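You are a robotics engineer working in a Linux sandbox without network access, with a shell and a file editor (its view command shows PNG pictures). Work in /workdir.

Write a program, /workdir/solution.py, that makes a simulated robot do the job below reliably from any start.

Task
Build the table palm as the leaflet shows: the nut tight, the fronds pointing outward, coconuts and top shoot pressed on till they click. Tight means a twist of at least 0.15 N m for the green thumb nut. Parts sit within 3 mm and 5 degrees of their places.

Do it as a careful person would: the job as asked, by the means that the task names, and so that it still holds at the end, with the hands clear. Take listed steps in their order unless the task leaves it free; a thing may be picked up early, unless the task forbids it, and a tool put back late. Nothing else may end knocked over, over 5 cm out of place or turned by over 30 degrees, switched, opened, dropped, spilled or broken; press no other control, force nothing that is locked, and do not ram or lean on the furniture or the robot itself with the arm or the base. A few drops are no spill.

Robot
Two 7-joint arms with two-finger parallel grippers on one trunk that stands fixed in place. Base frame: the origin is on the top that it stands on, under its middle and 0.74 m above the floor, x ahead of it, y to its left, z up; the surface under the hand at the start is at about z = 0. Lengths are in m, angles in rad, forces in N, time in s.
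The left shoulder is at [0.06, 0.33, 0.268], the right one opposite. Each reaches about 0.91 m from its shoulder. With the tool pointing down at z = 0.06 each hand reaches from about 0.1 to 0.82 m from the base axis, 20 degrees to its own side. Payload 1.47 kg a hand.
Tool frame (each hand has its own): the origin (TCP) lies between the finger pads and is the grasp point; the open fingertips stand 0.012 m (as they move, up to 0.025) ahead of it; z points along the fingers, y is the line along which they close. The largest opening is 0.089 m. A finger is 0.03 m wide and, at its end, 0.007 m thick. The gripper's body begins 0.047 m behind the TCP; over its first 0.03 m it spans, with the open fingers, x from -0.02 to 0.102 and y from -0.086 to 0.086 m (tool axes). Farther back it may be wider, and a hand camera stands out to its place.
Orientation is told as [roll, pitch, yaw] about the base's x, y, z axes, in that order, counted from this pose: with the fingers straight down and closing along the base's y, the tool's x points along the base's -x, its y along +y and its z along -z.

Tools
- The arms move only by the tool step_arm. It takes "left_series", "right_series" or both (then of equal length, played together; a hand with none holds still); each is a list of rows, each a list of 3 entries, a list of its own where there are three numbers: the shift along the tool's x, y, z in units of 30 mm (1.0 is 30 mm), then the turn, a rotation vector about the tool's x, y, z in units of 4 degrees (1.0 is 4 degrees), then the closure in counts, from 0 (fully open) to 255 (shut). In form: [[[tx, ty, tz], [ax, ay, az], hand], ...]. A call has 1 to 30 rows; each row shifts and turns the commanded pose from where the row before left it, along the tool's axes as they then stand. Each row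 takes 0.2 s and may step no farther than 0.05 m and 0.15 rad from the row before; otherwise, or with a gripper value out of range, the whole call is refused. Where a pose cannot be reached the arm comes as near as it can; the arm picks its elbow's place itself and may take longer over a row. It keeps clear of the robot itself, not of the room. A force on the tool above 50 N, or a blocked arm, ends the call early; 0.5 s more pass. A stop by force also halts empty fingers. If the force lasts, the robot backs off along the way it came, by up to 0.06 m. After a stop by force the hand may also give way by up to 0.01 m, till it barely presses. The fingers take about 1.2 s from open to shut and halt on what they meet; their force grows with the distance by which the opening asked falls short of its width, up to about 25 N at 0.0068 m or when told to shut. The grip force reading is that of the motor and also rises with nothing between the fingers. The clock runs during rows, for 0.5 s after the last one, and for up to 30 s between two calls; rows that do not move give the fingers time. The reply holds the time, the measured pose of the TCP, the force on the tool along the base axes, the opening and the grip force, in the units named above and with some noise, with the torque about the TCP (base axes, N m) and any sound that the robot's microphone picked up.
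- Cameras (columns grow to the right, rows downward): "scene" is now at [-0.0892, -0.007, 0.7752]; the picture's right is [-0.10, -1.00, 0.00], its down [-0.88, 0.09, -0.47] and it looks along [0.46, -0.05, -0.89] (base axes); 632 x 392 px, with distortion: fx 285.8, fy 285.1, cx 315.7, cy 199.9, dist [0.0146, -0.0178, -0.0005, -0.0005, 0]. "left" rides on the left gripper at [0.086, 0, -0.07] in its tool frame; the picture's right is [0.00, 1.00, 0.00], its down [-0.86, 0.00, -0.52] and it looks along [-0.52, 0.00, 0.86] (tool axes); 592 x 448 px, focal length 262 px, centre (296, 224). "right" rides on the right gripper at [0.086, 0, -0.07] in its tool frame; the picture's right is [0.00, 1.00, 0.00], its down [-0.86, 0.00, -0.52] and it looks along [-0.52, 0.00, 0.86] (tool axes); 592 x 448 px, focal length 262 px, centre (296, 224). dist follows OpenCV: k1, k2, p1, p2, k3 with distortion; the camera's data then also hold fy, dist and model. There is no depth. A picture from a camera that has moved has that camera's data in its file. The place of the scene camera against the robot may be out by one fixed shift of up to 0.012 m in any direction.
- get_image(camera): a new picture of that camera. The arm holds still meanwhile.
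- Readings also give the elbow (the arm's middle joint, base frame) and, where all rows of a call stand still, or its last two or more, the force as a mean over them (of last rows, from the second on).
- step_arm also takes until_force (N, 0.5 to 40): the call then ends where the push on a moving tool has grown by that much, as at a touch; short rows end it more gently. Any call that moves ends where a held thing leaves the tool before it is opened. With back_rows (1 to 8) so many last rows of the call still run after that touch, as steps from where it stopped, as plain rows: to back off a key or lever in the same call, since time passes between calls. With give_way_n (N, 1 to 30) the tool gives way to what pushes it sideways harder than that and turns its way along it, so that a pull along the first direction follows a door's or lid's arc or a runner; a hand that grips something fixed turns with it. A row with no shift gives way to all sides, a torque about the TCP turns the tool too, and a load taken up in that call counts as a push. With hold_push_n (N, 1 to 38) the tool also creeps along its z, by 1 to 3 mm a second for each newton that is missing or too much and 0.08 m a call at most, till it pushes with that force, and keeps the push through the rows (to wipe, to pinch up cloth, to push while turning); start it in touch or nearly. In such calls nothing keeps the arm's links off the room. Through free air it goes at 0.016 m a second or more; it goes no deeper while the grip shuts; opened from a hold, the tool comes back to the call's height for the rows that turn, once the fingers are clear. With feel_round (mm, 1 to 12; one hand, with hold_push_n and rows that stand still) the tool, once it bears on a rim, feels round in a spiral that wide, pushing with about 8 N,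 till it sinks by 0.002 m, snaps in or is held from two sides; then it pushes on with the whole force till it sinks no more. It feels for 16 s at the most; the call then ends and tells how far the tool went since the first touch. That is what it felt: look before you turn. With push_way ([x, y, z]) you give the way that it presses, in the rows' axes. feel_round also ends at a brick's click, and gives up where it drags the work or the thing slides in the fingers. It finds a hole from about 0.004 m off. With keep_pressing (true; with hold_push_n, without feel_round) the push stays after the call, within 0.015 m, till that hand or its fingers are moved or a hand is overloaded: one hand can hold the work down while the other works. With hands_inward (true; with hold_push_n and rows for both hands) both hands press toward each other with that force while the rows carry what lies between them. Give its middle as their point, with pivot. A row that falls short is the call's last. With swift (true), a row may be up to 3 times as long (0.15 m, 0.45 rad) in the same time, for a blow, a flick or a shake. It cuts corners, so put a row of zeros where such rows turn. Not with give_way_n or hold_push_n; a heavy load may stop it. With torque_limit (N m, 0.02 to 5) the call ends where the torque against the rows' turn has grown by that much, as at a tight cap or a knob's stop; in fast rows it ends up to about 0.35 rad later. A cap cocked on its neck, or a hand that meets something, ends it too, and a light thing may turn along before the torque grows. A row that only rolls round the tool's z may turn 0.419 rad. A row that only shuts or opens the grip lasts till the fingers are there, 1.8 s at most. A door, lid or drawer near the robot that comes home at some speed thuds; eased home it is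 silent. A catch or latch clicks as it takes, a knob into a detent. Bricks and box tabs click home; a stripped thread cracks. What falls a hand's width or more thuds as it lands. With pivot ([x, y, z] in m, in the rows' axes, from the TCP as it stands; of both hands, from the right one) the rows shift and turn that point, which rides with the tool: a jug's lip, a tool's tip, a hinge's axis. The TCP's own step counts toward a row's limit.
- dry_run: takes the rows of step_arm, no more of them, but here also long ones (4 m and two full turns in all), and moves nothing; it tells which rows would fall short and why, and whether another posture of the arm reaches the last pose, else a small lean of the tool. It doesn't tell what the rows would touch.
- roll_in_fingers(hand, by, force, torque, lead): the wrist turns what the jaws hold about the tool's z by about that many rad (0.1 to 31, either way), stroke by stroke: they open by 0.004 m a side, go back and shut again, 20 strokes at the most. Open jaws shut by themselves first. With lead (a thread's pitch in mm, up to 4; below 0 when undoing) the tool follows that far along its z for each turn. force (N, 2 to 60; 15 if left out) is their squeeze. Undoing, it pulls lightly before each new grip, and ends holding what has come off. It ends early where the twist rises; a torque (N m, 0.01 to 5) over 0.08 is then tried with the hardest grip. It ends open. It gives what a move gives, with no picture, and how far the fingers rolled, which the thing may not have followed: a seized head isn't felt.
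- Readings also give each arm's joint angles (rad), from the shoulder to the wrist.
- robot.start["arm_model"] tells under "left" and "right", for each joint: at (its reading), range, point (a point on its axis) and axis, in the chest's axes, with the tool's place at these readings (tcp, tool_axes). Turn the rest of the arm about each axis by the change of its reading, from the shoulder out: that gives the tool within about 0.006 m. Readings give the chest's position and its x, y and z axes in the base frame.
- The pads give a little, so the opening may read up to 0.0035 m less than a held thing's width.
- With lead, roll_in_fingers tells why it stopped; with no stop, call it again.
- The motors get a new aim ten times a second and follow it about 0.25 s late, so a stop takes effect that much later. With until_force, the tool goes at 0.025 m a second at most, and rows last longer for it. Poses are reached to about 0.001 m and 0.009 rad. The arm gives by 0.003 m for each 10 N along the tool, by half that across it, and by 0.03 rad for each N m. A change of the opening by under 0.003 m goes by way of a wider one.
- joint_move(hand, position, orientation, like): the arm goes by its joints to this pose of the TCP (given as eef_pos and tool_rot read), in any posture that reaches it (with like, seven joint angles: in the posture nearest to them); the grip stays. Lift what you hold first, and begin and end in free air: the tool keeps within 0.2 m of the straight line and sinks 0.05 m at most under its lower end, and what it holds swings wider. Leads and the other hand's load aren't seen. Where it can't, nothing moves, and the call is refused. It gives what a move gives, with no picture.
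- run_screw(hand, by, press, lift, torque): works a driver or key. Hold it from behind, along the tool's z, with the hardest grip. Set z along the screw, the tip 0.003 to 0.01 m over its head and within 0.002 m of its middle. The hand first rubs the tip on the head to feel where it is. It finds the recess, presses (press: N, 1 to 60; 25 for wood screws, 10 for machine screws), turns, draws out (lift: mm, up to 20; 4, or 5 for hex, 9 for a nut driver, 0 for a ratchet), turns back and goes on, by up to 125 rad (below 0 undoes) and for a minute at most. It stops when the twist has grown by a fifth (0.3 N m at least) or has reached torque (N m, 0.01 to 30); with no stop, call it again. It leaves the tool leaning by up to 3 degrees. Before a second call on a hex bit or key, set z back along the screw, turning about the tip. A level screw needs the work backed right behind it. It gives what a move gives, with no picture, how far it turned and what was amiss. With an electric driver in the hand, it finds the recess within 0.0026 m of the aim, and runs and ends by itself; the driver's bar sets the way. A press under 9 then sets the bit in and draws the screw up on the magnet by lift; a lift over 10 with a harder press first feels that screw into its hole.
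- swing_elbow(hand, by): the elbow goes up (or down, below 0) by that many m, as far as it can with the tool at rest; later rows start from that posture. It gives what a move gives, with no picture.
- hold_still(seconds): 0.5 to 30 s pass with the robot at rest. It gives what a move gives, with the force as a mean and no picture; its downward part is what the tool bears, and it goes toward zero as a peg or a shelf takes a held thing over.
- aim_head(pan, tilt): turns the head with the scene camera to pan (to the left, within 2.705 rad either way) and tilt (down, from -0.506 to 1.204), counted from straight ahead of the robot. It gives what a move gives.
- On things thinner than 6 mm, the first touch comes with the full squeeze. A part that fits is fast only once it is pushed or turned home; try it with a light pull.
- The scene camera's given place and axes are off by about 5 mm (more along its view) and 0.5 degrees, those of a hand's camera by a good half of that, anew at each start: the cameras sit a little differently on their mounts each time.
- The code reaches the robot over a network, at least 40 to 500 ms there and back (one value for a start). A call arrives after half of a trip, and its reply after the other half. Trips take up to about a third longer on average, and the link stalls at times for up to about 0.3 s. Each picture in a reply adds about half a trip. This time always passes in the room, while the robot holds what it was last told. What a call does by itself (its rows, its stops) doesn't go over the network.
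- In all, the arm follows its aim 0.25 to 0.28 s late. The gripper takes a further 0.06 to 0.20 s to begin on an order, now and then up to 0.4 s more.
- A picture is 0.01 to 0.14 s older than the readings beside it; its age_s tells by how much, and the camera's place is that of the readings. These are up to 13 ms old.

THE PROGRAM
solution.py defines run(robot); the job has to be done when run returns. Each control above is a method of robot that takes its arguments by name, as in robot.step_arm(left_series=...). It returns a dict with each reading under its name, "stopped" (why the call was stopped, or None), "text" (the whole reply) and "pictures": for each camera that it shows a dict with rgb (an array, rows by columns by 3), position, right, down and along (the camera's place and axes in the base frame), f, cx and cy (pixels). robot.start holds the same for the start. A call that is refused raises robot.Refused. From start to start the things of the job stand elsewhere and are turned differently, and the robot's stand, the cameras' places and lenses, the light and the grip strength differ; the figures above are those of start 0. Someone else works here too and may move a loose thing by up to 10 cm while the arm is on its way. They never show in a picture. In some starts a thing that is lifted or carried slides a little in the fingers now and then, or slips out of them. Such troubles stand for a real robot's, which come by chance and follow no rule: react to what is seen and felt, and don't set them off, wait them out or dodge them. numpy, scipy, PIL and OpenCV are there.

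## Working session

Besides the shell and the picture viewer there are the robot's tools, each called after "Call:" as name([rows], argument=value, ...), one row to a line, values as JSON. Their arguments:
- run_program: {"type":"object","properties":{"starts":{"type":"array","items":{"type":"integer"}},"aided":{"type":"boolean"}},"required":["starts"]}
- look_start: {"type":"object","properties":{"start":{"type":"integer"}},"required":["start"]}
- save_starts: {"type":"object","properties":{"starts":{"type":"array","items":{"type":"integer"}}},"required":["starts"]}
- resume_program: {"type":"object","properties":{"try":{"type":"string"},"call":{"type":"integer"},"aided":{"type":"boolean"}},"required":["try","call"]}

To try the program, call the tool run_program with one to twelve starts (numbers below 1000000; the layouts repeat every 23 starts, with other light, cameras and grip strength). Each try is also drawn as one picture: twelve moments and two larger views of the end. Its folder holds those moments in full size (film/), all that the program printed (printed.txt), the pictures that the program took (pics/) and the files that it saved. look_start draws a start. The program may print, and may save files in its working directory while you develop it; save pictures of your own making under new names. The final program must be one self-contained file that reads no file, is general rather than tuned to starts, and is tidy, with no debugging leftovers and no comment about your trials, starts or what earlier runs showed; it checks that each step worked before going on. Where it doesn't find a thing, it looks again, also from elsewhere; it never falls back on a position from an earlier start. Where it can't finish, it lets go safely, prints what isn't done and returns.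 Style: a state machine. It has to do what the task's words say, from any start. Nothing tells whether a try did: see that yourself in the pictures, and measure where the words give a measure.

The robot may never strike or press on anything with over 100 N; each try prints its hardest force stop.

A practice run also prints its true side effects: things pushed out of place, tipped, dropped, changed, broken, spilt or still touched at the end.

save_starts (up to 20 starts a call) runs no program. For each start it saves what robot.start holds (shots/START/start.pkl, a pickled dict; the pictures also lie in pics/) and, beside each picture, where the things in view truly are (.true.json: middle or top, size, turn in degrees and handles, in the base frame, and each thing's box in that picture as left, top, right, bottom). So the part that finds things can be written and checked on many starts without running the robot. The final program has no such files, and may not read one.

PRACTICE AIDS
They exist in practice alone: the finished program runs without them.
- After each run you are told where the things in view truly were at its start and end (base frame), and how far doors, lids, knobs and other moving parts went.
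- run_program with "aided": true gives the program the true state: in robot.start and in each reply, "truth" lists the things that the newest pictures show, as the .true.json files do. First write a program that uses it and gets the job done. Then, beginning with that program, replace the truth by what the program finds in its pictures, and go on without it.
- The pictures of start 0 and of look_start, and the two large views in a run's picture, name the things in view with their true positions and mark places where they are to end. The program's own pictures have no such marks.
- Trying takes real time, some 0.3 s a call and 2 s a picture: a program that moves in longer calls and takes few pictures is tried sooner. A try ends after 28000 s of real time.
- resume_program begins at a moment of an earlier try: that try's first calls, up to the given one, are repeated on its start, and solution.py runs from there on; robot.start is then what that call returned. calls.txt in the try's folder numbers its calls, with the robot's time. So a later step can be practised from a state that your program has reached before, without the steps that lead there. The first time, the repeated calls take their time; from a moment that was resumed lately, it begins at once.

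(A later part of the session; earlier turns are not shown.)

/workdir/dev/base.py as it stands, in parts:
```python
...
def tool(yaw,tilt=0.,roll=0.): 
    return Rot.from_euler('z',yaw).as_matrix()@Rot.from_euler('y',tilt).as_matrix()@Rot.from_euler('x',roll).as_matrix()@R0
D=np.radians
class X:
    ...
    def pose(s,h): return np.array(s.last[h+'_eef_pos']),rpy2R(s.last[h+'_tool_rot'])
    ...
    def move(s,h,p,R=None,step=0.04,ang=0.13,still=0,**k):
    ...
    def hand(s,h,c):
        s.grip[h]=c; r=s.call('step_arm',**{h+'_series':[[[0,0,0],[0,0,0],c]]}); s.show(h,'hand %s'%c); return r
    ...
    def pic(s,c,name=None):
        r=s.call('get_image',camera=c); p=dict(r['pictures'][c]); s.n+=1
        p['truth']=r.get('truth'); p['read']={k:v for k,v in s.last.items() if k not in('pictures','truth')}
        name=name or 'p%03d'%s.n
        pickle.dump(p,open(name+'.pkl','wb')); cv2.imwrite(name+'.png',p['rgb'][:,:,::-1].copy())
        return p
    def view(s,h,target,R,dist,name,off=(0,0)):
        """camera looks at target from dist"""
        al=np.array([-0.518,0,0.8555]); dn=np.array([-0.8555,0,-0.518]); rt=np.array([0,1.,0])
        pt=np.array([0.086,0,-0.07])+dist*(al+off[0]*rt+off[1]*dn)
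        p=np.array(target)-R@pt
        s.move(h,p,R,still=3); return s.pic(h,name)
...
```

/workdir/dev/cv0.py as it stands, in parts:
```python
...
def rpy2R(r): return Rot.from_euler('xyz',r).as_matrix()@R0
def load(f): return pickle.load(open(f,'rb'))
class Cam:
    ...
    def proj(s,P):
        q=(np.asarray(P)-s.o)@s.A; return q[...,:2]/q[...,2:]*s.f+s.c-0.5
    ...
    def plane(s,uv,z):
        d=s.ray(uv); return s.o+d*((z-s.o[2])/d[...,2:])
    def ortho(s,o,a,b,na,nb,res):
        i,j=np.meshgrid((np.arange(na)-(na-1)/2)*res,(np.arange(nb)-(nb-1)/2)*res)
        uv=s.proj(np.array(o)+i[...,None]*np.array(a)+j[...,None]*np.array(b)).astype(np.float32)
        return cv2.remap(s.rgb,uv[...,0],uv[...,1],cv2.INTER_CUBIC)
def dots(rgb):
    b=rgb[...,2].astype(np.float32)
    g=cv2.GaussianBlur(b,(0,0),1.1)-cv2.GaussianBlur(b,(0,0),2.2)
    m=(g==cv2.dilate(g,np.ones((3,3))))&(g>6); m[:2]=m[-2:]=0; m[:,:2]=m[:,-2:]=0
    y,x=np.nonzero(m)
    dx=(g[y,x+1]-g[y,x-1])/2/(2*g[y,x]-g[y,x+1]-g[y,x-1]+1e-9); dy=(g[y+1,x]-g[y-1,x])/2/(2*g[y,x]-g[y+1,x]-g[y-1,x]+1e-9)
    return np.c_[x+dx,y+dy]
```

```bash
cd /workdir/dev; cat >> t1.py <<'E'
print()
def res2(y,zfix,ff):
    out=[]
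    cams=[Cam(p,y[:6]) for p in P]
    for c in cams: c.f*=1+y[7]*ff
    z=y[6] if zfix is None else zfix
    for i,k,uv in obs:
        cx,cy,ph=y[8+3*k:11+3*k]; r=[.0215,.0135,.0215,.0175,.0175][k]; W=cams[i].plane(uv,z)
        a=np.arctan2(W[:,1]-cy,W[:,0]-cx); a=np.round((a-ph)/(np.pi/6))*np.pi/6+ph
        out.append((cams[i].proj(np.c_[cx+r*np.cos(a),cy+r*np.sin(a),a*0+z])-uv).ravel())
    return np.concatenate(out)
y0=np.r_[s.x[:7],0,s.x[7:].reshape(-1,4)[:,[0,1,3]].ravel()]
for zf,ff in ((None,0),(0.016,0),(None,1),(0.016,1)):
    t=least_squares(res2,y0,args=(zf,ff),loss='cauchy',f_scale=.3,x_scale=np.r_[[.001]*8,[.001,.001,.05]*5])
    print(t.x[:8]*1000,t.cost,np.median(abs(t.fun)),t.x[8:].reshape(-1,3)[:,:2].ravel())
    if zf and not ff: np.save('corr0r.npy',t.x[:6])
E
python3 t1.py | tail -8
```

```text
6 0 [0.04 0.11] [0.05 0.07]
6 1 [0.08 0.11] [0.05 0.13]
6 2 [0.01 0.08] [0.07 0.06]

[   -0.9149     0.8917     3.9503     4.5849    -3.3551    -5.7474    14.9397 13169.9657] 6.919863611407302 0.08707045186187656 [ 0.3046 -0.1714  0.3314 -0.2629  0.3952 -0.1522  0.375  -0.4592  0.4315 -0.0201]
[ -0.8765   0.7631   3.5746   2.3344  -3.5664  -3.2482   9.7056 -19.8418] 8.956779275989604 0.10540992604927624 [ 0.3049 -0.1715  0.3314 -0.2627  0.3953 -0.1524  0.3746 -0.4589  0.4319 -0.0203]
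[-0.9023  0.8303  3.5213  4.1202 -3.3806 -5.5479 15.03    1.9108] 6.892946009582437 0.08903945140275482 [ 0.3047 -0.1714  0.3314 -0.2629  0.3952 -0.1522  0.375  -0.4591  0.4315 -0.0201]
[ -0.8669   0.4951   1.791    0.928   -3.4591  -3.2233 118.7358   8.993 ] 8.24403020780612 0.09729169909118696 [ 0.3049 -0.1714  0.3314 -0.2627  0.3953 -0.1524  0.3747 -0.4585  0.4319 -0.0206]
```

```bash
cd /workdir/dev; cat >> t1.py <<'E'
print()
def res3(y,zfix,ff,kk):
    out=[]
    cams=[Cam(p,y[:6]) for p in P]
    for c in cams: c.f*=1+y[7]*ff
    z=y[6] if zfix is None else zfix
    for i,k,uv in obs:
        q=(uv-[295.5,223.5])/262; uv=uv+(q*(q**2).sum(1,keepdims=True))*262*y[-1]*kk
        cx,cy,ph=y[8+3*k:11+3*k]; r=[.0215,.0135,.0215,.0175,.0175][k]; W=cams[i].plane(uv,z)
        a=np.arctan2(W[:,1]-cy,W[:,0]-cx); a=np.round((a-ph)/(np.pi/6))*np.pi/6+ph
        out.append((cams[i].proj(np.c_[cx+r*np.cos(a),cy+r*np.sin(a),a*0+z])-uv).ravel())
    return np.concatenate(out)
y0=np.r_[y0,0]
for zf,ff in ((None,0),(0.016,0),(None,1),(0.016,1)):
    t=least_squares(res3,y0,args=(zf,ff,1),loss='cauchy',f_scale=.3,x_scale=np.r_[[.001]*8,[.001,.001,.05]*5,.001])
    print(t.x[:8]*1000,t.x[-1],t.cost,np.median(abs(t.fun)),t.x[8:-1].reshape(-1,3)[:,:2].ravel())
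for i,k,uv in obs: print(i,k,uv.mean(0).round(),end='; ')
E
python3 t1.py | tail -9
```

```text
[ -0.8765   0.7631   3.5746   2.3344  -3.5664  -3.2482   9.7056 -19.8418] 8.956779275989604 0.10540992604927624 [ 0.3049 -0.1715  0.3314 -0.2627  0.3953 -0.1524  0.3746 -0.4589  0.4319 -0.0203]
[-0.9023  0.8303  3.5213  4.1202 -3.3806 -5.5479 15.03    1.9108] 6.892946009582437 0.08903945140275482 [ 0.3047 -0.1714  0.3314 -0.2629  0.3952 -0.1522  0.375  -0.4591  0.4315 -0.0201]
[ -0.8669   0.4951   1.791    0.928   -3.4591  -3.2233 118.7358   8.993 ] 8.24403020780612 0.09729169909118696 [ 0.3049 -0.1714  0.3314 -0.2627  0.3953 -0.1524  0.3747 -0.4585  0.4319 -0.0206]

[  -0.9013    0.8735    3.9738    4.4823   -3.4139   -5.7162   14.9516 3039.2225] 0.0004134017564331873 6.917415742731032 0.0883853088255222 [ 0.3047 -0.1714  0.3314 -0.2629  0.3952 -0.1522  0.375  -0.4592  0.4315 -0.02  ]
[ -0.716    0.5353   3.9011   1.2914  -4.2782  -3.0659 -12.1685 -10.4534] 0.00465352685614947 8.683548923690646 0.10451462078168561 [ 0.305  -0.1715  0.3314 -0.2627  0.3953 -0.1524  0.3746 -0.4593  0.4321 -0.02  ]
[-0.9173  0.84    3.4025  4.1506 -3.3095 -5.5466 15.034   2.3107] -0.0005201110169553017 6.890349922102979 0.08821896979924304 [ 0.3047 -0.1714  0.3314 -0.2629  0.3952 -0.1522  0.375  -0.459   0.4315 -0.0202]
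[ -0.8551   0.4886   1.8646   0.9026  -3.5165  -3.2067 227.6862   8.7426] 0.0003339155981456968 8.24310200464702 0.09757213383099383 [ 0.3049 -0.1714  0.3314 -0.2627  0.3953 -0.1524  0.3747 -0.4586  0.4319 -0.0206]
0 0 [368. 131.]; 0 2 [375. 239.]; 0 4 [510. 272.]; 1 0 [432. 200.]; 1 2 [340. 265.]; 1 4 [359. 351.]; 2 0 [365. 237.]; 2 2 [274. 269.]; 2 4 [273. 353.]; 3 0 [353. 257.]; 3 1 [271. 178.]; 3 2 [273. 322.]; 4 0 [365. 188.]; 4 1 [242. 223.]; 5 0 [301.  54.]; 5 1 [272. 188.]; 5 2 [427. 104.]; 5 3 [228. 335.]; 6 0 [300.  82.]; 6 1 [277. 174.]; 6 2 [401. 118.]; 
```

```bash
cd /workdir/dev; cat >> cv0.py <<'E'
def grid(im,res,step=0.005,lab=0.01):
    im=np.ascontiguousarray(im[...,::-1]); h,w=im.shape[:2]; ov=im.copy()
    for k in range(-60,61):
        x=int(round((w-1)/2+k*step/res)); y=int(round((h-1)/2+k*step/res))
        col=(0,0,255) if k==0 else (255,255,255)
        cv2.line(ov,(x,0),(x,h),col,1); cv2.line(ov,(0,y),(w,y),col,1)
    im=cv2.addWeighted(im,.75,ov,.25,0)
    for k in range(-30,31):
        x=int(round((w-1)/2+k*lab/res)); y=int(round((h-1)/2+k*lab/res))
        cv2.putText(im,str(round(k*lab*1000)),(x-8,12),0,.4,(0,255,255),1); cv2.putText(im,str(round(k*lab*1000)),(0,y+4),0,.4,(0,255,255),1)
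    return im
def gain(im,g=0.7): return (255*(im/255.)**g).astype(np.uint8)
def side(c,o,n,res,m=None):
    """view on the vertical plane through o that faces the camera; rows go down"""
    d=np.array(o)-c.o; d[2]=0; d/=np.linalg.norm(d)
    return c.ortho(o,[d[1],-d[0],0],[0,0,-1],n,m or n,res)
E
cat > t2.py <<'E'
from cv0 import *
d='../runs/005_start0/'; corr=np.load('corr0r.npy')
C=lambda n:Cam(load(d+n+'.pkl'),corr)
r=.00017
A=[grid(gain(C('crown0').ortho([.195,-.416,.014],[1,0,0],[0,-1,0],560,560,r)),r),grid(gain(C('crown1').ortho([.195,-.416,.014],[1,0,0],[0,-1,0],560,560,r)),r),grid(gain(C('collar0').ortho([.621,-.314,.006],[1,0,0],[0,-1,0],560,560,r)),r)]
r=.0001
B=[grid(gain(side(C('nut1'),[.228,-.135,.02],420,r,560)),r),grid(gain(side(C('shoot1'),[.39,-.265,.02],420,r,560)),r),grid(gain(side(C('collar1'),[.621,-.314,.02],420,.0002,560)),.0002),grid(gain(side(C('rod3'),[.31,-.02,.17],420,r,560)),r)]
cv2.imwrite('../v/a.png',np.vstack([np.hstack(A),np.hstack(B)]))
E
python3 t2.py
```

```text
(no output)
```

View /workdir/v/a.png

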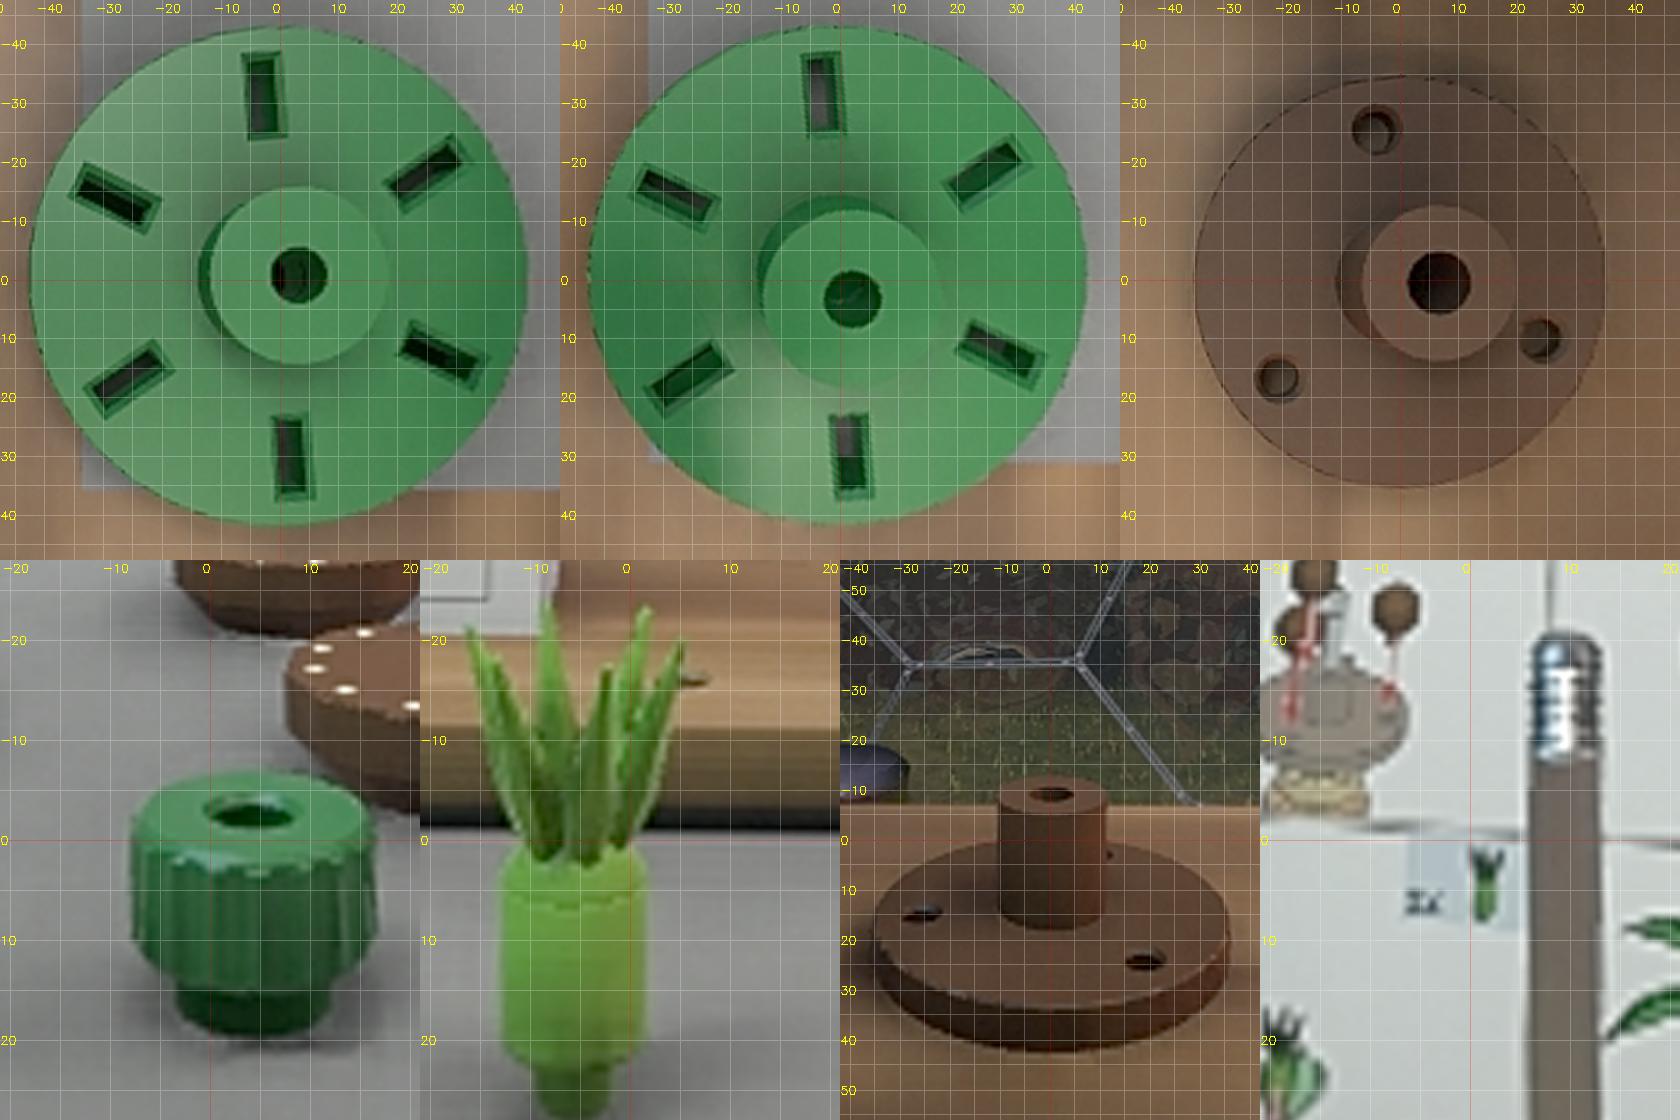

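```bash
cd /workdir/dev; cat > t3.py <<'E'
from cv0 import *
d='../runs/005_start0/'; corr=np.load('corr0r.npy')
out=[]
for n in (0,100,150,200,230,255):
    p=load(d+'gap%d.pkl'%n); c=Cam(p,corr); r=p['read']; R=rpy2R(r['right_tool_rot']); t=np.array(r['right_eef_pos']); g=r['right_finger_gap']
    im=cv2.resize(gain(p['rgb'],.55)[...,::-1],None,fx=2,fy=2,interpolation=cv2.INTER_CUBIC)
    tip=np.interp(g,[0,.008,.019,.037,.054,.072,.0885],[.0248,.0253,.0254,.0247,.0224,.0186,.0126])
    for s in (-1,1):
        for x in (-.015,.015):
            for y in (0,.007):
                for z in (0,-.04):
                    u=(c.proj(t+R@[x,s*(g/2+y),tip+z])+.5)*2-.5; cv2.circle(im,tuple(np.round(u).astype(int)),2,(0,0,255),-1)
    out.append(im[480:, 150:1034] if n==0 else im[480:,150:1034])
cv2.imwrite('../v/a.png',np.vstack([np.hstack(out[i:i+2]) for i in (0,2,4)]))
E
python3 t3.py
```

```text
(no output)
```

View /workdir/v/a.png

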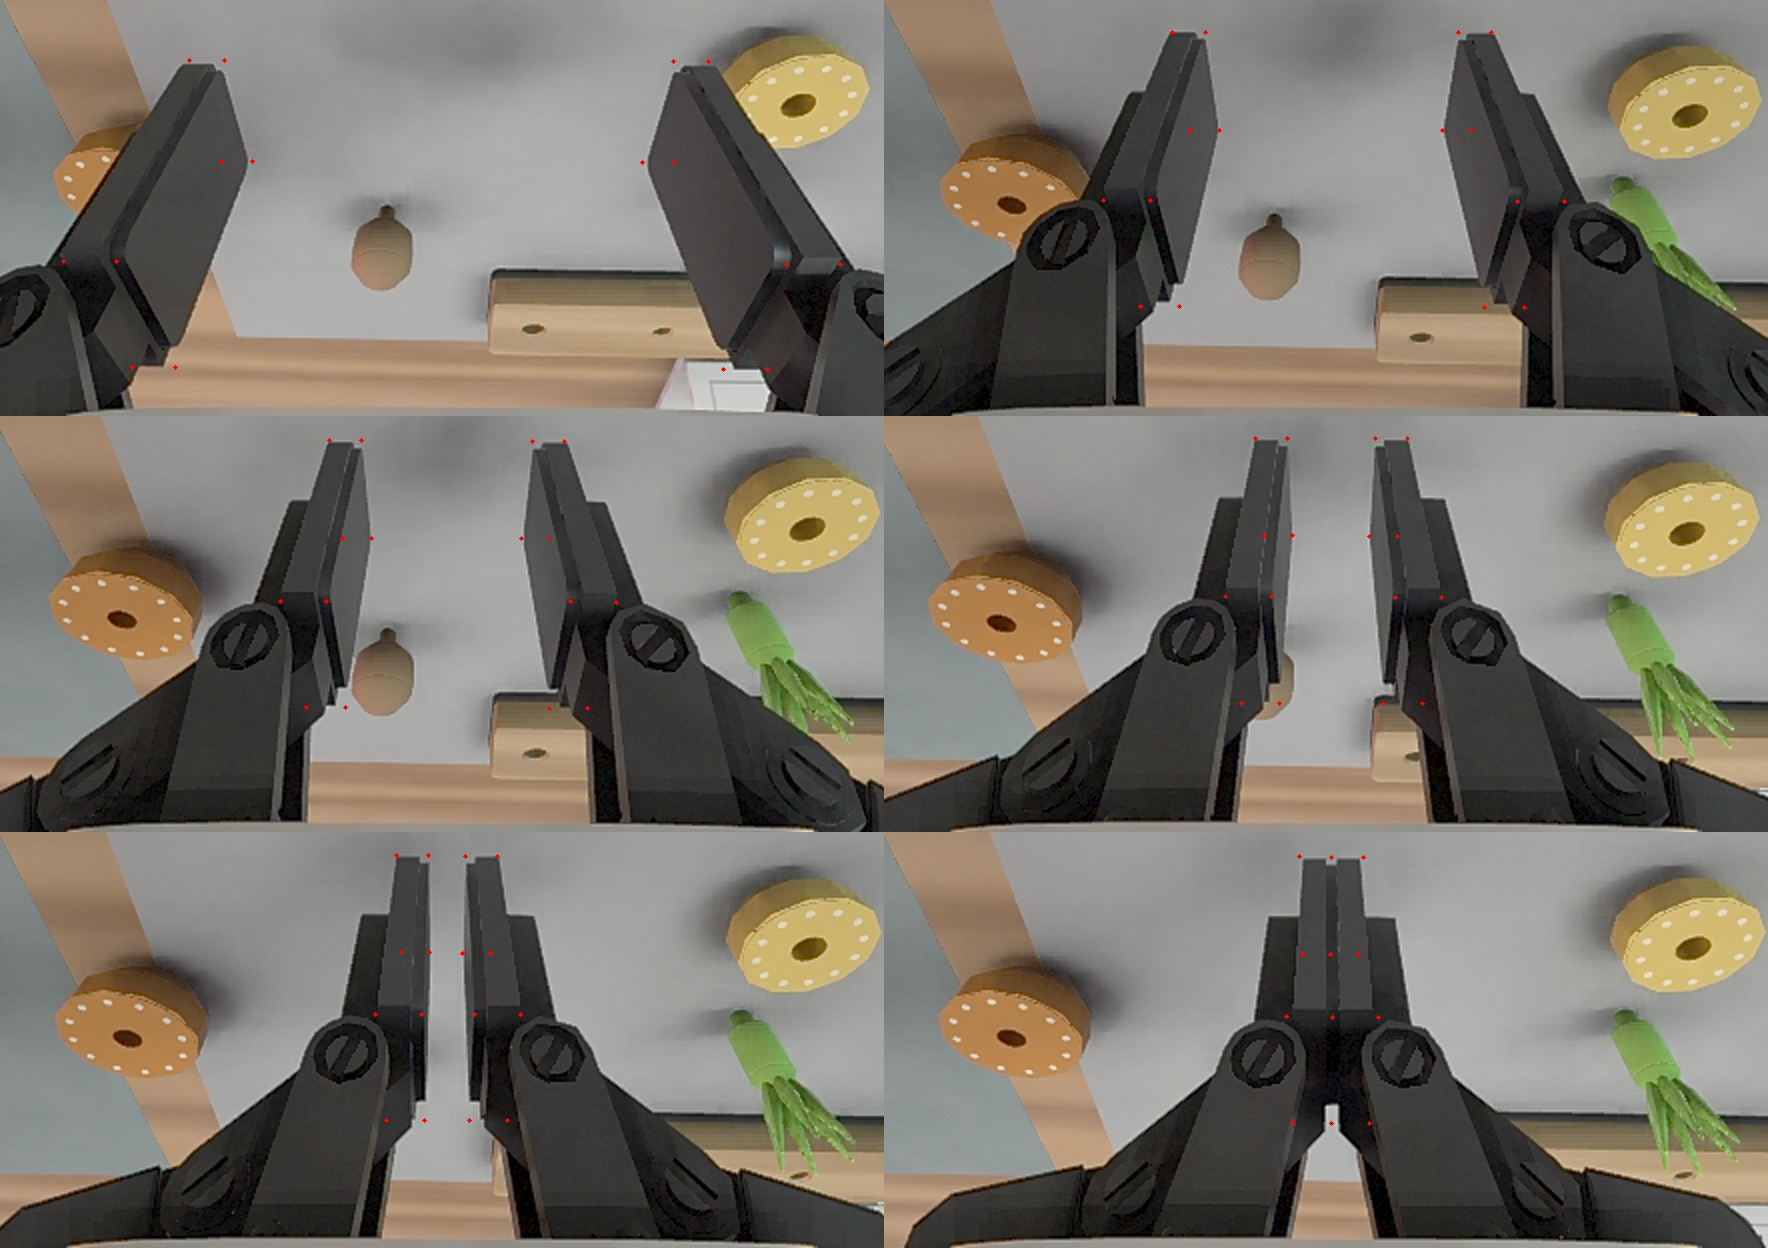

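```bash
cd /workdir/dev; cat > edge0.py <<'E'
from cv0 import *
from scipy.spatial import ConvexHull
from scipy.ndimage import map_coordinates
def circle(r,z,n=48,c=(0,0)):
    a=np.arange(n)*2*np.pi/n; return np.c_[c[0]+r*np.cos(a),c[1]+r*np.sin(a),np.full(n,z)]
def lathe(*prof,n=48): return np.vstack([circle(r,z,n) for r,z in prof])
def box(x,y,z): return np.array([[a,b,c] for a in x for b in y for c in z],float)
def planes(v): 
    e=ConvexHull(v).equations; return e[np.unique(e.round(6),axis=0,return_index=True)[1]]
def hidden(P,o,eq,eps=2e-4):
    a=eq[:,:3]@o+eq[:,3]+eps; b=(P-o)@eq[:,:3].T
    with np.errstate(divide='ignore',invalid='ignore'): t=-a/b
    lo=np.where(b<0,t,-np.inf).max(1); hi=np.where(b>0,t,np.inf).min(1)
    return (lo<hi)&(lo<1)&(hi>0)
def samples(cam,solids,marks):
    """solids, marks in world; returns (index triples) so that points can be rebuilt from vertex array"""
    V=np.vstack(solids+marks); uv=cam.proj(V); I=[];J=[];k=0
    for s in solids:
        h=cv2.convexHull(uv[k:k+len(s)].astype(np.float32),returnPoints=False).ravel()+k; I+=list(h); J+=list(np.roll(h,-1)); k+=len(s)
    for s in marks:
        h=np.arange(len(s))+k; I+=list(h); J+=list(np.roll(h,-1)); k+=len(s)
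    I=np.array(I);J=np.array(J); L=np.linalg.norm(uv[I]-uv[J],axis=1); cs=np.cumsum(L); s=np.arange(.75,cs[-1],1.5)
    e=np.searchsorted(cs,s); t=1-(cs[e]-s)/L[e]; I=I[e];J=J[e]
    P=V[I]*(1-t[:,None])+V[J]*t[:,None]; ok=np.ones(len(P),bool)
    for s in solids: ok&=~hidden(P,cam.o,planes(s))
    u=cam.proj(P); ok&=(u>4).all(1)&(u<[588,444]).all(1)
    d=uv[J]-uv[I]; n=np.c_[d[:,1],-d[:,0]]/np.linalg.norm(d,axis=1)[:,None]
    return I[ok],J[ok],t[ok],u[ok],n[ok]
def search(cam,u,n,rng):
    s=np.arange(-rng-1,rng+1.01,.25); q=(u[:,None]+n[:,None]*s[None,:,None]).astype(np.float32)
    if not hasattr(cam,'fl'): cam.fl=cv2.GaussianBlur(cam.rgb.astype(np.float32),(0,0),.6)
    v=cv2.remap(cam.fl,q[...,0],q[...,1],cv2.INTER_CUBIC)
    g=np.linalg.norm(v[:,4:]-v[:,:-4],axis=2); s=s[2:-2]
    pk=(g[:,1:-1]>=g[:,2:])&(g[:,1:-1]>=g[:,:-2]); w=g[:,1:-1]*pk*np.exp(-.5*(s[1:-1]/(rng*.6))**2)
    k=w.argmax(1)+1; r=np.arange(len(u)); a,b,c=g[r,k-1],g[r,k],g[r,k+1]
    off=s[k]+.25*np.clip((c-a)/2/(2*b-a-c+1e-6),-1,1)
    return off,b*(w.max(1)>0)
def fit(cams,model,x0,sc,rngs=(8,5,3,2,1.5,1.5),prior=None):
    x=np.array(x0,float); sc=np.array(sc,float)
    for rng in rngs:
        S=[]; so,ma=model(x)
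        for c in cams:
            I,J,t,u,n=samples(c,so,ma); off,g=search(c,u,n,rng); S.append((c,I,J,t[:,None],u+n*off[:,None],n,np.clip(g/12,0,1)))
        def res(y):
            so,ma=model(y); V=np.vstack(so+ma)
            return np.concatenate([((c.proj(V[I]*(1-t)+V[J]*t)-u)*n).sum(1)*w for c,I,J,t,u,n,w in S]+[(y-x0)/sc*.1])
        r=least_squares(res,x,x_scale=sc,loss='cauchy',f_scale=rng/5,max_nfev=8); x=r.x
    return x,np.median(abs(r.fun))
def draw(cams,model,x,size=400):
    out=[];so,ma=model(x)
    for c in cams:
        I,J,t,u,n=samples(c,so,ma); ctr=(u.min(0)+u.max(0))/2; r=np.ptp(u,axis=0).max()/2*1.2+3; k=size/2/r
        M=np.array([[k,0,size/2-k*ctr[0]],[0,k,size/2-k*ctr[1]]]); im=cv2.warpAffine(gain(c.rgb)[...,::-1].copy(),M,(size,size),flags=cv2.INTER_CUBIC)
        for p in u@M[:,:2].T+M[:,2]: cv2.circle(im,(int(p[0]*16),int(p[1]*16)),12,(0,0,255),-1,cv2.LINE_AA,4)
        out.append(im)
    return out
def place(so,ma,x,y,z=0,yaw=0):
    R=Rot.from_euler('z',yaw).as_matrix(); f=lambda l:[v@R.T+[x,y,z] for v in l]; return f(so),f(ma)
E
cat > t4.py <<'E'
from edge0 import *
d='../runs/005_start0/'; corr=np.load('corr0r.npy')
C=lambda n:Cam(load(d+n+'.pkl'),corr); m=1e-3; ims=[]
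def go(name,cams,model,x0,names,**k):
    x,e=fit(cams,lambda x:model(x),np.array(x0,float),[1]*len(x0),**k); print(name,dict(zip(names.split(),x.round(2).tolist())),round(e,2)); ims.extend(draw(cams,model,x,300)); return x
def rz(v,a): return v@Rot.from_euler('z',a,degrees=True).as_matrix().T
def crown(x):
    cx,cy,yaw,R,h,r,H,hr,a,b,w=x*m
    slot=np.array([[a,-w,h],[b,-w,h],[b,w,h],[a,w,h]])
    return place([lathe((R,0),(R,h)),lathe((r,h),(r,H))],[circle(hr,H,24)]+[rz(slot,60*i) for i in range(6)],cx,cy,0,np.radians(x[2]))
go('crown',[C('crown%d'%i) for i in range(3)],crown,[194.7,-415.7,34,42.5,14,14,26,4.4,23.5,38.5,3.2],'x y yaw R h r H hole a b w',rngs=(2,1.5,1,1,1))
def collar(x):
    cx,cy,yaw,R,h,r,H,hr,a,b=x*m
    return place([lathe((R,0),(R,h)),lathe((r,h),(r,H))],[circle(hr,H,24)]+[rz(circle(b,h,16,(a,0)),120*i) for i in range(3)],cx,cy,0,np.radians(x[2]))
go('collar',[C('collar%d'%i) for i in range(3)],collar,[620.5,-314,99,35,8,11,30,4.4,26,3.7],'x y yaw R h r H hole a b',rngs=(3,2,1.5,1,1,1))
def nut(x):
    cx,cy,r,h,R,h2,H,hr=x*m
    return place([lathe((r,0),(r,h)),lathe((R,h),(R,h2),(R-.001,H))],[circle(hr,H,24)],cx,cy)
go('nut',[C('nut%d'%i) for i in range(2)],nut,[233,-138,8,5,12.4,19,20,4.5],'x y r h R h2 H hole')
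def shoot(x):
    cx,cy,r,h,R,H=x*m
    return place([lathe((r,0),(r,h)),lathe((R,h),(R,H))],[],cx,cy)
go('shoot',[C(n) for n in ('shoot1','gap200','gap230','cal4','cal5')],shoot,[400,-260,3.5,6,7,22],'x y r h R H')
def base(x):
    cx,cy,R,h,r,H=x*m
    return place([lathe((R,0),(R,h)),lathe((r,h),(r,H-.001),(r-.001,H))],[],cx,cy)
go('base',[C('rod%d'%i) for i in range(4)],base,[310,-29,60,10,3.8,185],'x y R h r H',rngs=(15,12,8,5,3,2,1.5,1.5))
while len(ims)%6: ims.append(ims[0]*0)
cv2.imwrite('../v/a.png',np.vstack([np.hstack(ims[i:i+6]) for i in range(0,len(ims),6)]))
E
time python3 t4.py
```

```text
crown {'x': 194.8, 'y': -415.45, 'yaw': 34.4, 'R': 42.32, 'h': 13.98, 'r': 13.94, 'H': 25.76, 'hole': 4.48, 'a': 23.4, 'b': 38.36, 'w': 3.49} 0.17
collar {'x': 620.7, 'y': -314.34, 'yaw': 98.5, 'R': 34.93, 'h': 7.07, 'r': 10.92, 'H': 29.4, 'hole': 4.52, 'a': 26.62, 'b': 3.85} 0.17
nut {'x': 238.38, 'y': -139.58, 'r': 9.94, 'h': 1.57, 'R': 12.89, 'h2': 15.91, 'H': 19.03, 'hole': 4.98} 0.21
shoot {'x': 398.79, 'y': -261.86, 'r': 4.65, 'h': 5.63, 'R': 4.64, 'H': 19.83} 0.12
base {'x': 319.73, 'y': -29.78, 'R': 61.6, 'h': 13.51, 'r': 3.91, 'H': 182.45} 0.18
real	0m1.384s
user	0m2.228s
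sys	0m0.104s
```

View /workdir/v/a.png

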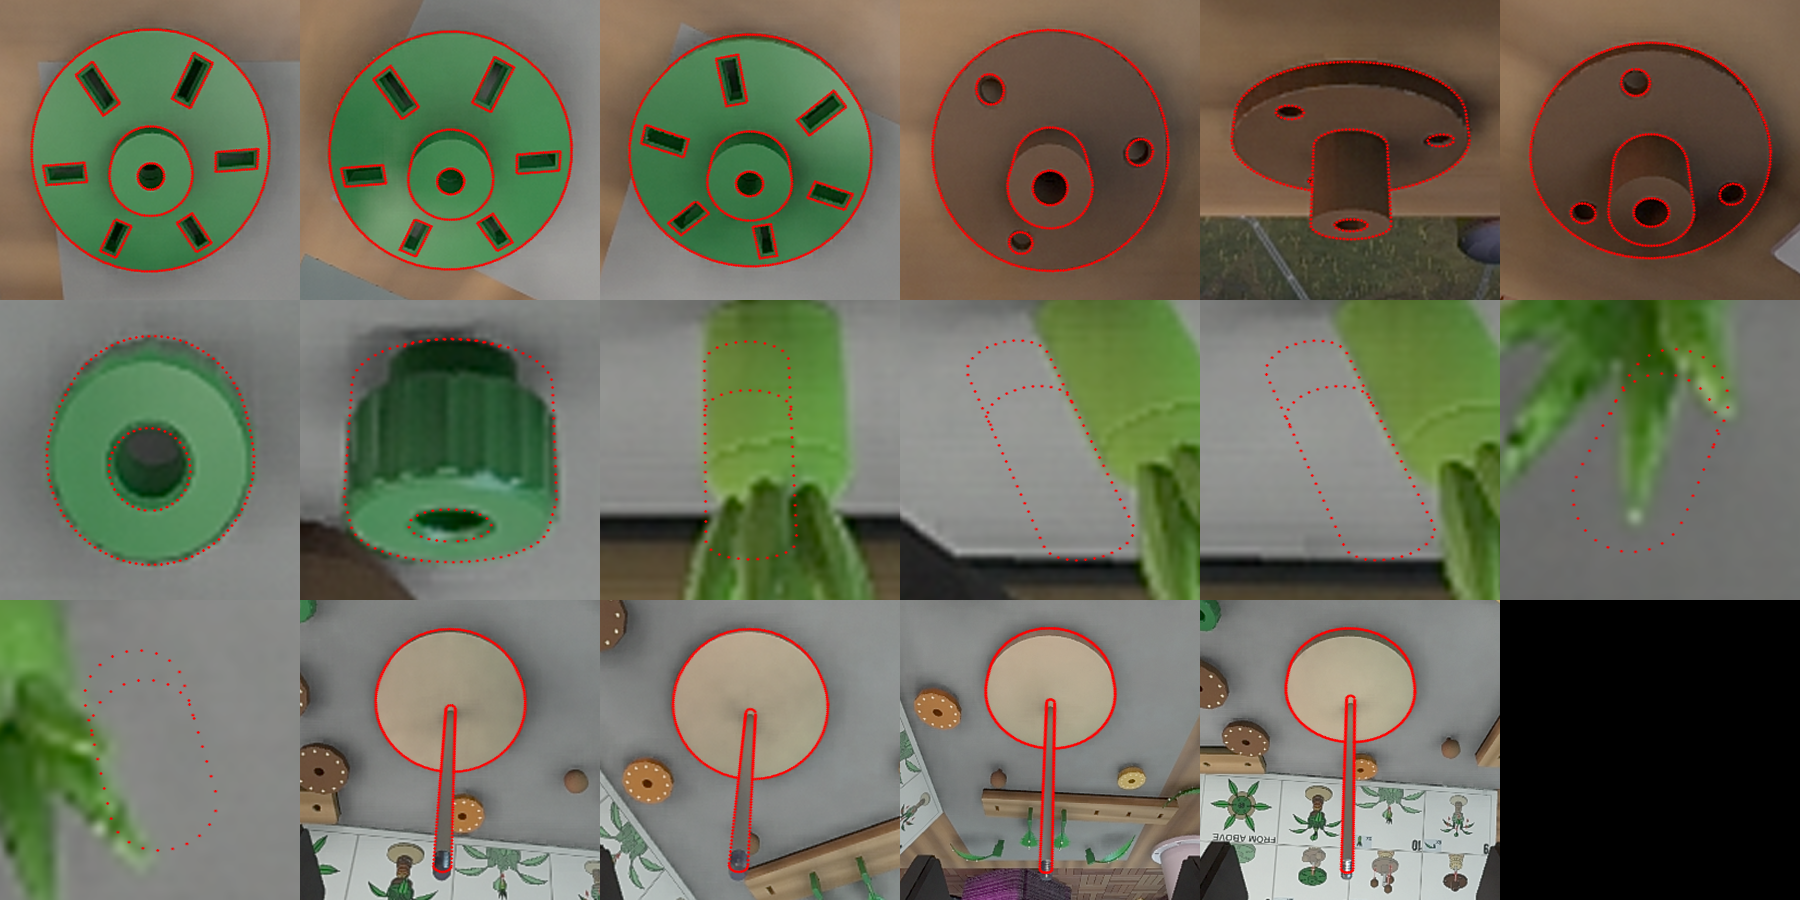

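```bash
cd /workdir/dev; python3 - <<'E'
s=open('t4.py').read()
import re
s=s.replace("go('crown'","if 0:go('crown'").replace("go('collar'","if 0:go('collar'")
s=s.replace("[233,-138,8,5,12.4,19,20,4.5],'x y r h R h2 H hole'","[238.4,-139.6,8,5.5,12.4,19,20,4.5],'x y r h R h2 H hole',rngs=(2,2,1.5,1,1)")
s=s.replace("[400,-260,3.5,6,7,22],'x y r h R H'","[391,-259,3.5,6,7,22],'x y r h R H',rngs=(10,8,5,3,2,1.5)")
s=s.replace("[310,-29,60,10,3.8,185],'x y R h r H',rngs=(15,12,8,5,3,2,1.5,1.5)","[319.7,-29.8,62,14,4,187],'x y R h r H',rngs=(3,2,1.5,1.5)")
s=s.replace("while len(ims)","""def coco(x):
    cx,cy,r,R,a,b,c,d,r1,r2=x*m
    return place([lathe((r,0),(r,a)),lathe((r1,a),(R,b),(R,c),(r2,d))],[],cx,cy)
cs=[C(n) for n in ('gap0','gap100','gap150','cal5','cal6')]
print(cs[0].plane([(150+382)/2,(480+255)/2],.018))
p=cs[0].plane([(150+382)/2,(480+255)/2],.018)*1000
go('coco',cs[:3],coco,[p[0],p[1],2.8,10.3,7,14,21,28,3,3],'x y r R a b c d r1 r2')
ims=[ims[i] for i in (0,1,2,3,5,7,10,11,12,13)]
r=.0001
ims.append(cv2.resize(grid(gain(side(C('rod3'),[.3197,-.0298,.18],300,r)),r),(300,300)))
ims.append(cv2.resize(grid(gain(side(cs[0],[p[0]/1000,p[1]/1000,.015],300,.00012)),.00012),(300,300)))
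while len(ims)""")
open('t4.py','w').write(s)
E
python3 t4.py
```

```text
nut {'x': 237.83, 'y': -139.53, 'r': 9.27, 'h': 6.07, 'R': 12.78, 'h2': 17.75, 'H': 19.27, 'hole': 5.37} 0.16
shoot {'x': 379.79, 'y': -259.89, 'r': -3.52, 'h': 6.76, 'R': 6.8, 'H': 27.66} 0.19
base {'x': 319.72, 'y': -29.78, 'R': 61.59, 'h': 13.53, 'r': 3.91, 'H': 187.15} 0.18
[ 0.4014 -0.38    0.018 ]
coco {'x': 418.62, 'y': -382.13, 'r': 3.07, 'R': 11.06, 'a': -10.92, 'b': 0.92, 'c': 11.76, 'd': 16.89, 'r1': 0.41, 'r2': 6.58} 0.14
```

View /workdir/v/a.png

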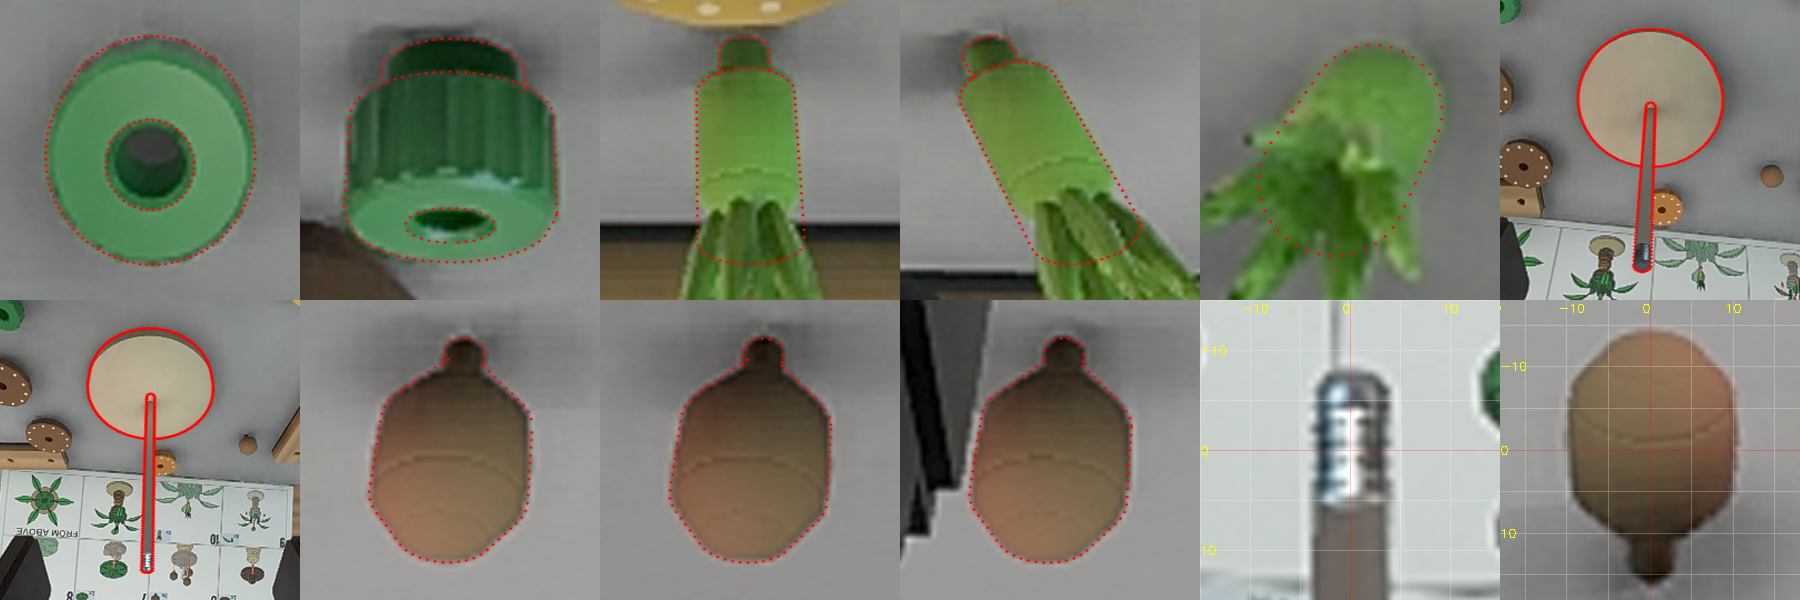

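```bash
cd /workdir/dev; python3 -c "
import numpy as np; print(np.load('corr0r.npy').tolist())" > corr.txt; cat > exp.py <<E
CORR={'right':np.array($(cat corr.txt)),'left':np.zeros(6)}
E
cat >> exp.py <<'E'
m=1e-3
def cam(x,h,name=None): return Cam(x.pic(h,name),CORR[h])
def precise(x,h,p,R,n=4,tol=.0003,v=True):
    p=np.array(p,float); x.v=False; x.move(h,p,R,still=2); log=[]
    for i in range(n+1):
        q,Q=x.pose(h); e=p-q; log.append((e*1000).round(1).tolist())
        if np.linalg.norm(e)<tol or i==n: break
        x.move(h,x.cmd[h][0]+e,x.cmd[h][1],still=2)
    x.v=True
    if v: print('precise',log,(Rot.from_matrix(R@Q.T).as_rotvec()*1000).round(0))
def ringfit(c,ctr,r,z=.016):
    uv=dots(c.rgb); W=c.plane(uv,z); best=None
    g=np.arange(-.03,.03,.001); G=np.stack(np.meshgrid(g+ctr[0],g+ctr[1]),-1).reshape(-1,2)
    W2=W[np.linalg.norm(W[:,:2]-ctr,axis=1)<.07]
    sc=np.exp(-((np.linalg.norm(G[:,None]-W2[None,:,:2],axis=2)-r)/.001)**2).sum(1); ctr=G[sc.argmax()]
    mk=abs(np.linalg.norm(W[:,:2]-ctr,axis=1)-r)<.0015; Q=W[mk,:2]
    s=least_squares(lambda x:np.linalg.norm(Q-x,axis=1)-r,ctr,loss='cauchy',f_scale=.0003)
    a=np.arctan2(*(Q-s.x).T[::-1]); ph=np.angle(np.exp(12j*a).sum())/12
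    print('ring',s.x,mk.sum(),np.degrees(ph).round(1)); return s.x,ph
def held_ring(c,ctr,r):
    uv=dots(c.rgb); W=c.plane(uv,ctr[2]); mk=abs(np.linalg.norm(W[:,:2]-ctr[:2],axis=1)-r)<.004; uv=uv[mk]; W=W[mk]
    a=np.arctan2(*(W[:,:2]-ctr[:2]).T[::-1]); ph=np.angle(np.exp(12j*a).sum())/12; a=np.round((a-ph)/(np.pi/6))*np.pi/6+ph
    L=np.c_[r*np.cos(a),r*np.sin(a),0*a]
    s=least_squares(lambda x:(c.proj(Rot.from_rotvec(x[3:]).apply(L)+x[:3])-uv).ravel(),np.r_[ctr,0,0,0],x_scale=[m,m,m,.03,.03,.03],loss='cauchy',f_scale=.3)
    print('held',len(uv),'d mm',((s.x[:3]-ctr)*1000).round(2),'rot',np.degrees(s.x[3:]).round(1),'res',np.median(abs(s.fun)).round(2)); return s.x
def basefit(c,xy,top=.014):
    def mod(x): return place([lathe((.0616,0),(.0616,.0135)),lathe((.0039,top),(.0039,.186),(.003,.187))],[],x[0]*m,x[1]*m)
    x,e=fit([c],mod,np.array(xy)*1000,[1,1],rngs=(5,3,2,1.5)); print('base',x.round(2),round(e,2)); return x*m
def tipz(g): return np.interp(g,[0,.008,.019,.037,.054,.072,.0885],[.0248,.0253,.0254,.0247,.0224,.0186,.0126])
def count(g): return int(np.clip(round((0.0905-g)/0.000358),0,255))
E
cat > e3.py <<'E'
def ring_on(x,h,guess,Rr,yaw,B,top,tilt=-22,tag=''):
    x.move(h,[*guess,0.15],tool(D(yaw)))
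    x.view(h,[*guess,.016],tool(D(yaw)),.17,'look'+tag,(0,-.1)); c=Cam(load('look'+tag+'.pkl'),CORR[h])
    ctr,ph=ringfit(c,np.array(guess),Rr-.0035)
    y=D(yaw); y=y+((ph+np.pi/12-y+np.pi/12)%(np.pi/6)-np.pi/12)
    R=tool(y,D(tilt)); g=2*Rr*.966; t=abs(D(tilt))
    # ring's axis crosses the finger tips' edge at x=-0.004
    tip=np.array([-0.004,0,tipz(g)]); p=np.array([*ctr,.0015+.019*np.sin(t)])-R@tip
    x.grip[h]=count(g+.016); x.move(h,p+[0,0,.04],R); precise(x,h,p,R)
    x.hand(h,255); q,Q=x.pose(h); loc=Q.T@(np.array([*ctr,.016])-q); Rl=Q.T
    x.move(h,p+[0,0,.06],R,still=2); q,Q=x.pose(h)
    held_ring(cam(x,h,'held'+tag),q+Q@loc,Rr-.0035)
    x.move(h,p+[0,0,.23],R)
    R=tool(D(-20),D(tilt)); hov=np.array([*B,.187+.016+.012])-R@loc
    x.move(h,hov+[0,0,.03],R); precise(x,h,hov,R)
    c=cam(x,h,'hover'+tag); q,Q=x.pose(h); B=basefit(c,B,top); s=held_ring(c,q+Q@loc,Rr-.0035); loc=Q.T@(s[:3]-q)
    precise(x,h,np.array([*B,.187+.016+.003])-Q@loc,R)
    p0=x.cmd[h][0]
    for d in (.01,.02,.05,.08,.11,.14,.165,.19):
        r=x.move(h,p0-[0,0,d],R,step=.005,until_force=4); q,Q=x.pose(h); print('   ring at',((q+Q@loc-[*B,0])*1000).round(1))
        if r['stopped']: break
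    cam(x,h,'down'+tag); x.pic('scene')
    x.hand(h,count(g+.012)); x.move(h,hov+[0,0,.03],R,step=.02); x.hand(h,0)
    return B
def run(robot):
    x=X(robot); h='right'
    x.move('left',[0.25,0.33,0.3],tool(D(20)))
    x.move(h,[0.33,-0.33,0.15],tool(D(-20)))
    rs=np.random.RandomState(0)
    for i in range(3): precise(x,h,[.33,-.3,.15]+rs.uniform(-.05,.05,3),tool(D(-20)),n=6,tol=.0002)
    B=np.array([.3197,-.0298])
    B=ring_on(x,h,[.305,-.171],.025,-90,B,.014,tag='0')
    B=ring_on(x,h,[.39,-.152],.025,-30,B,.030,tag='1')
E
cat > mk.sh <<'E'
#!/bin/bash
cd /workdir/dev; (cat base.py; grep -v '^from cv0' cv0.py; grep -v '^from cv0' edge0.py; cat exp.py; cat "$@") > ../solution.py
E
chmod +x mk.sh; ./mk.sh e3.py
```

```text
(no output)
```

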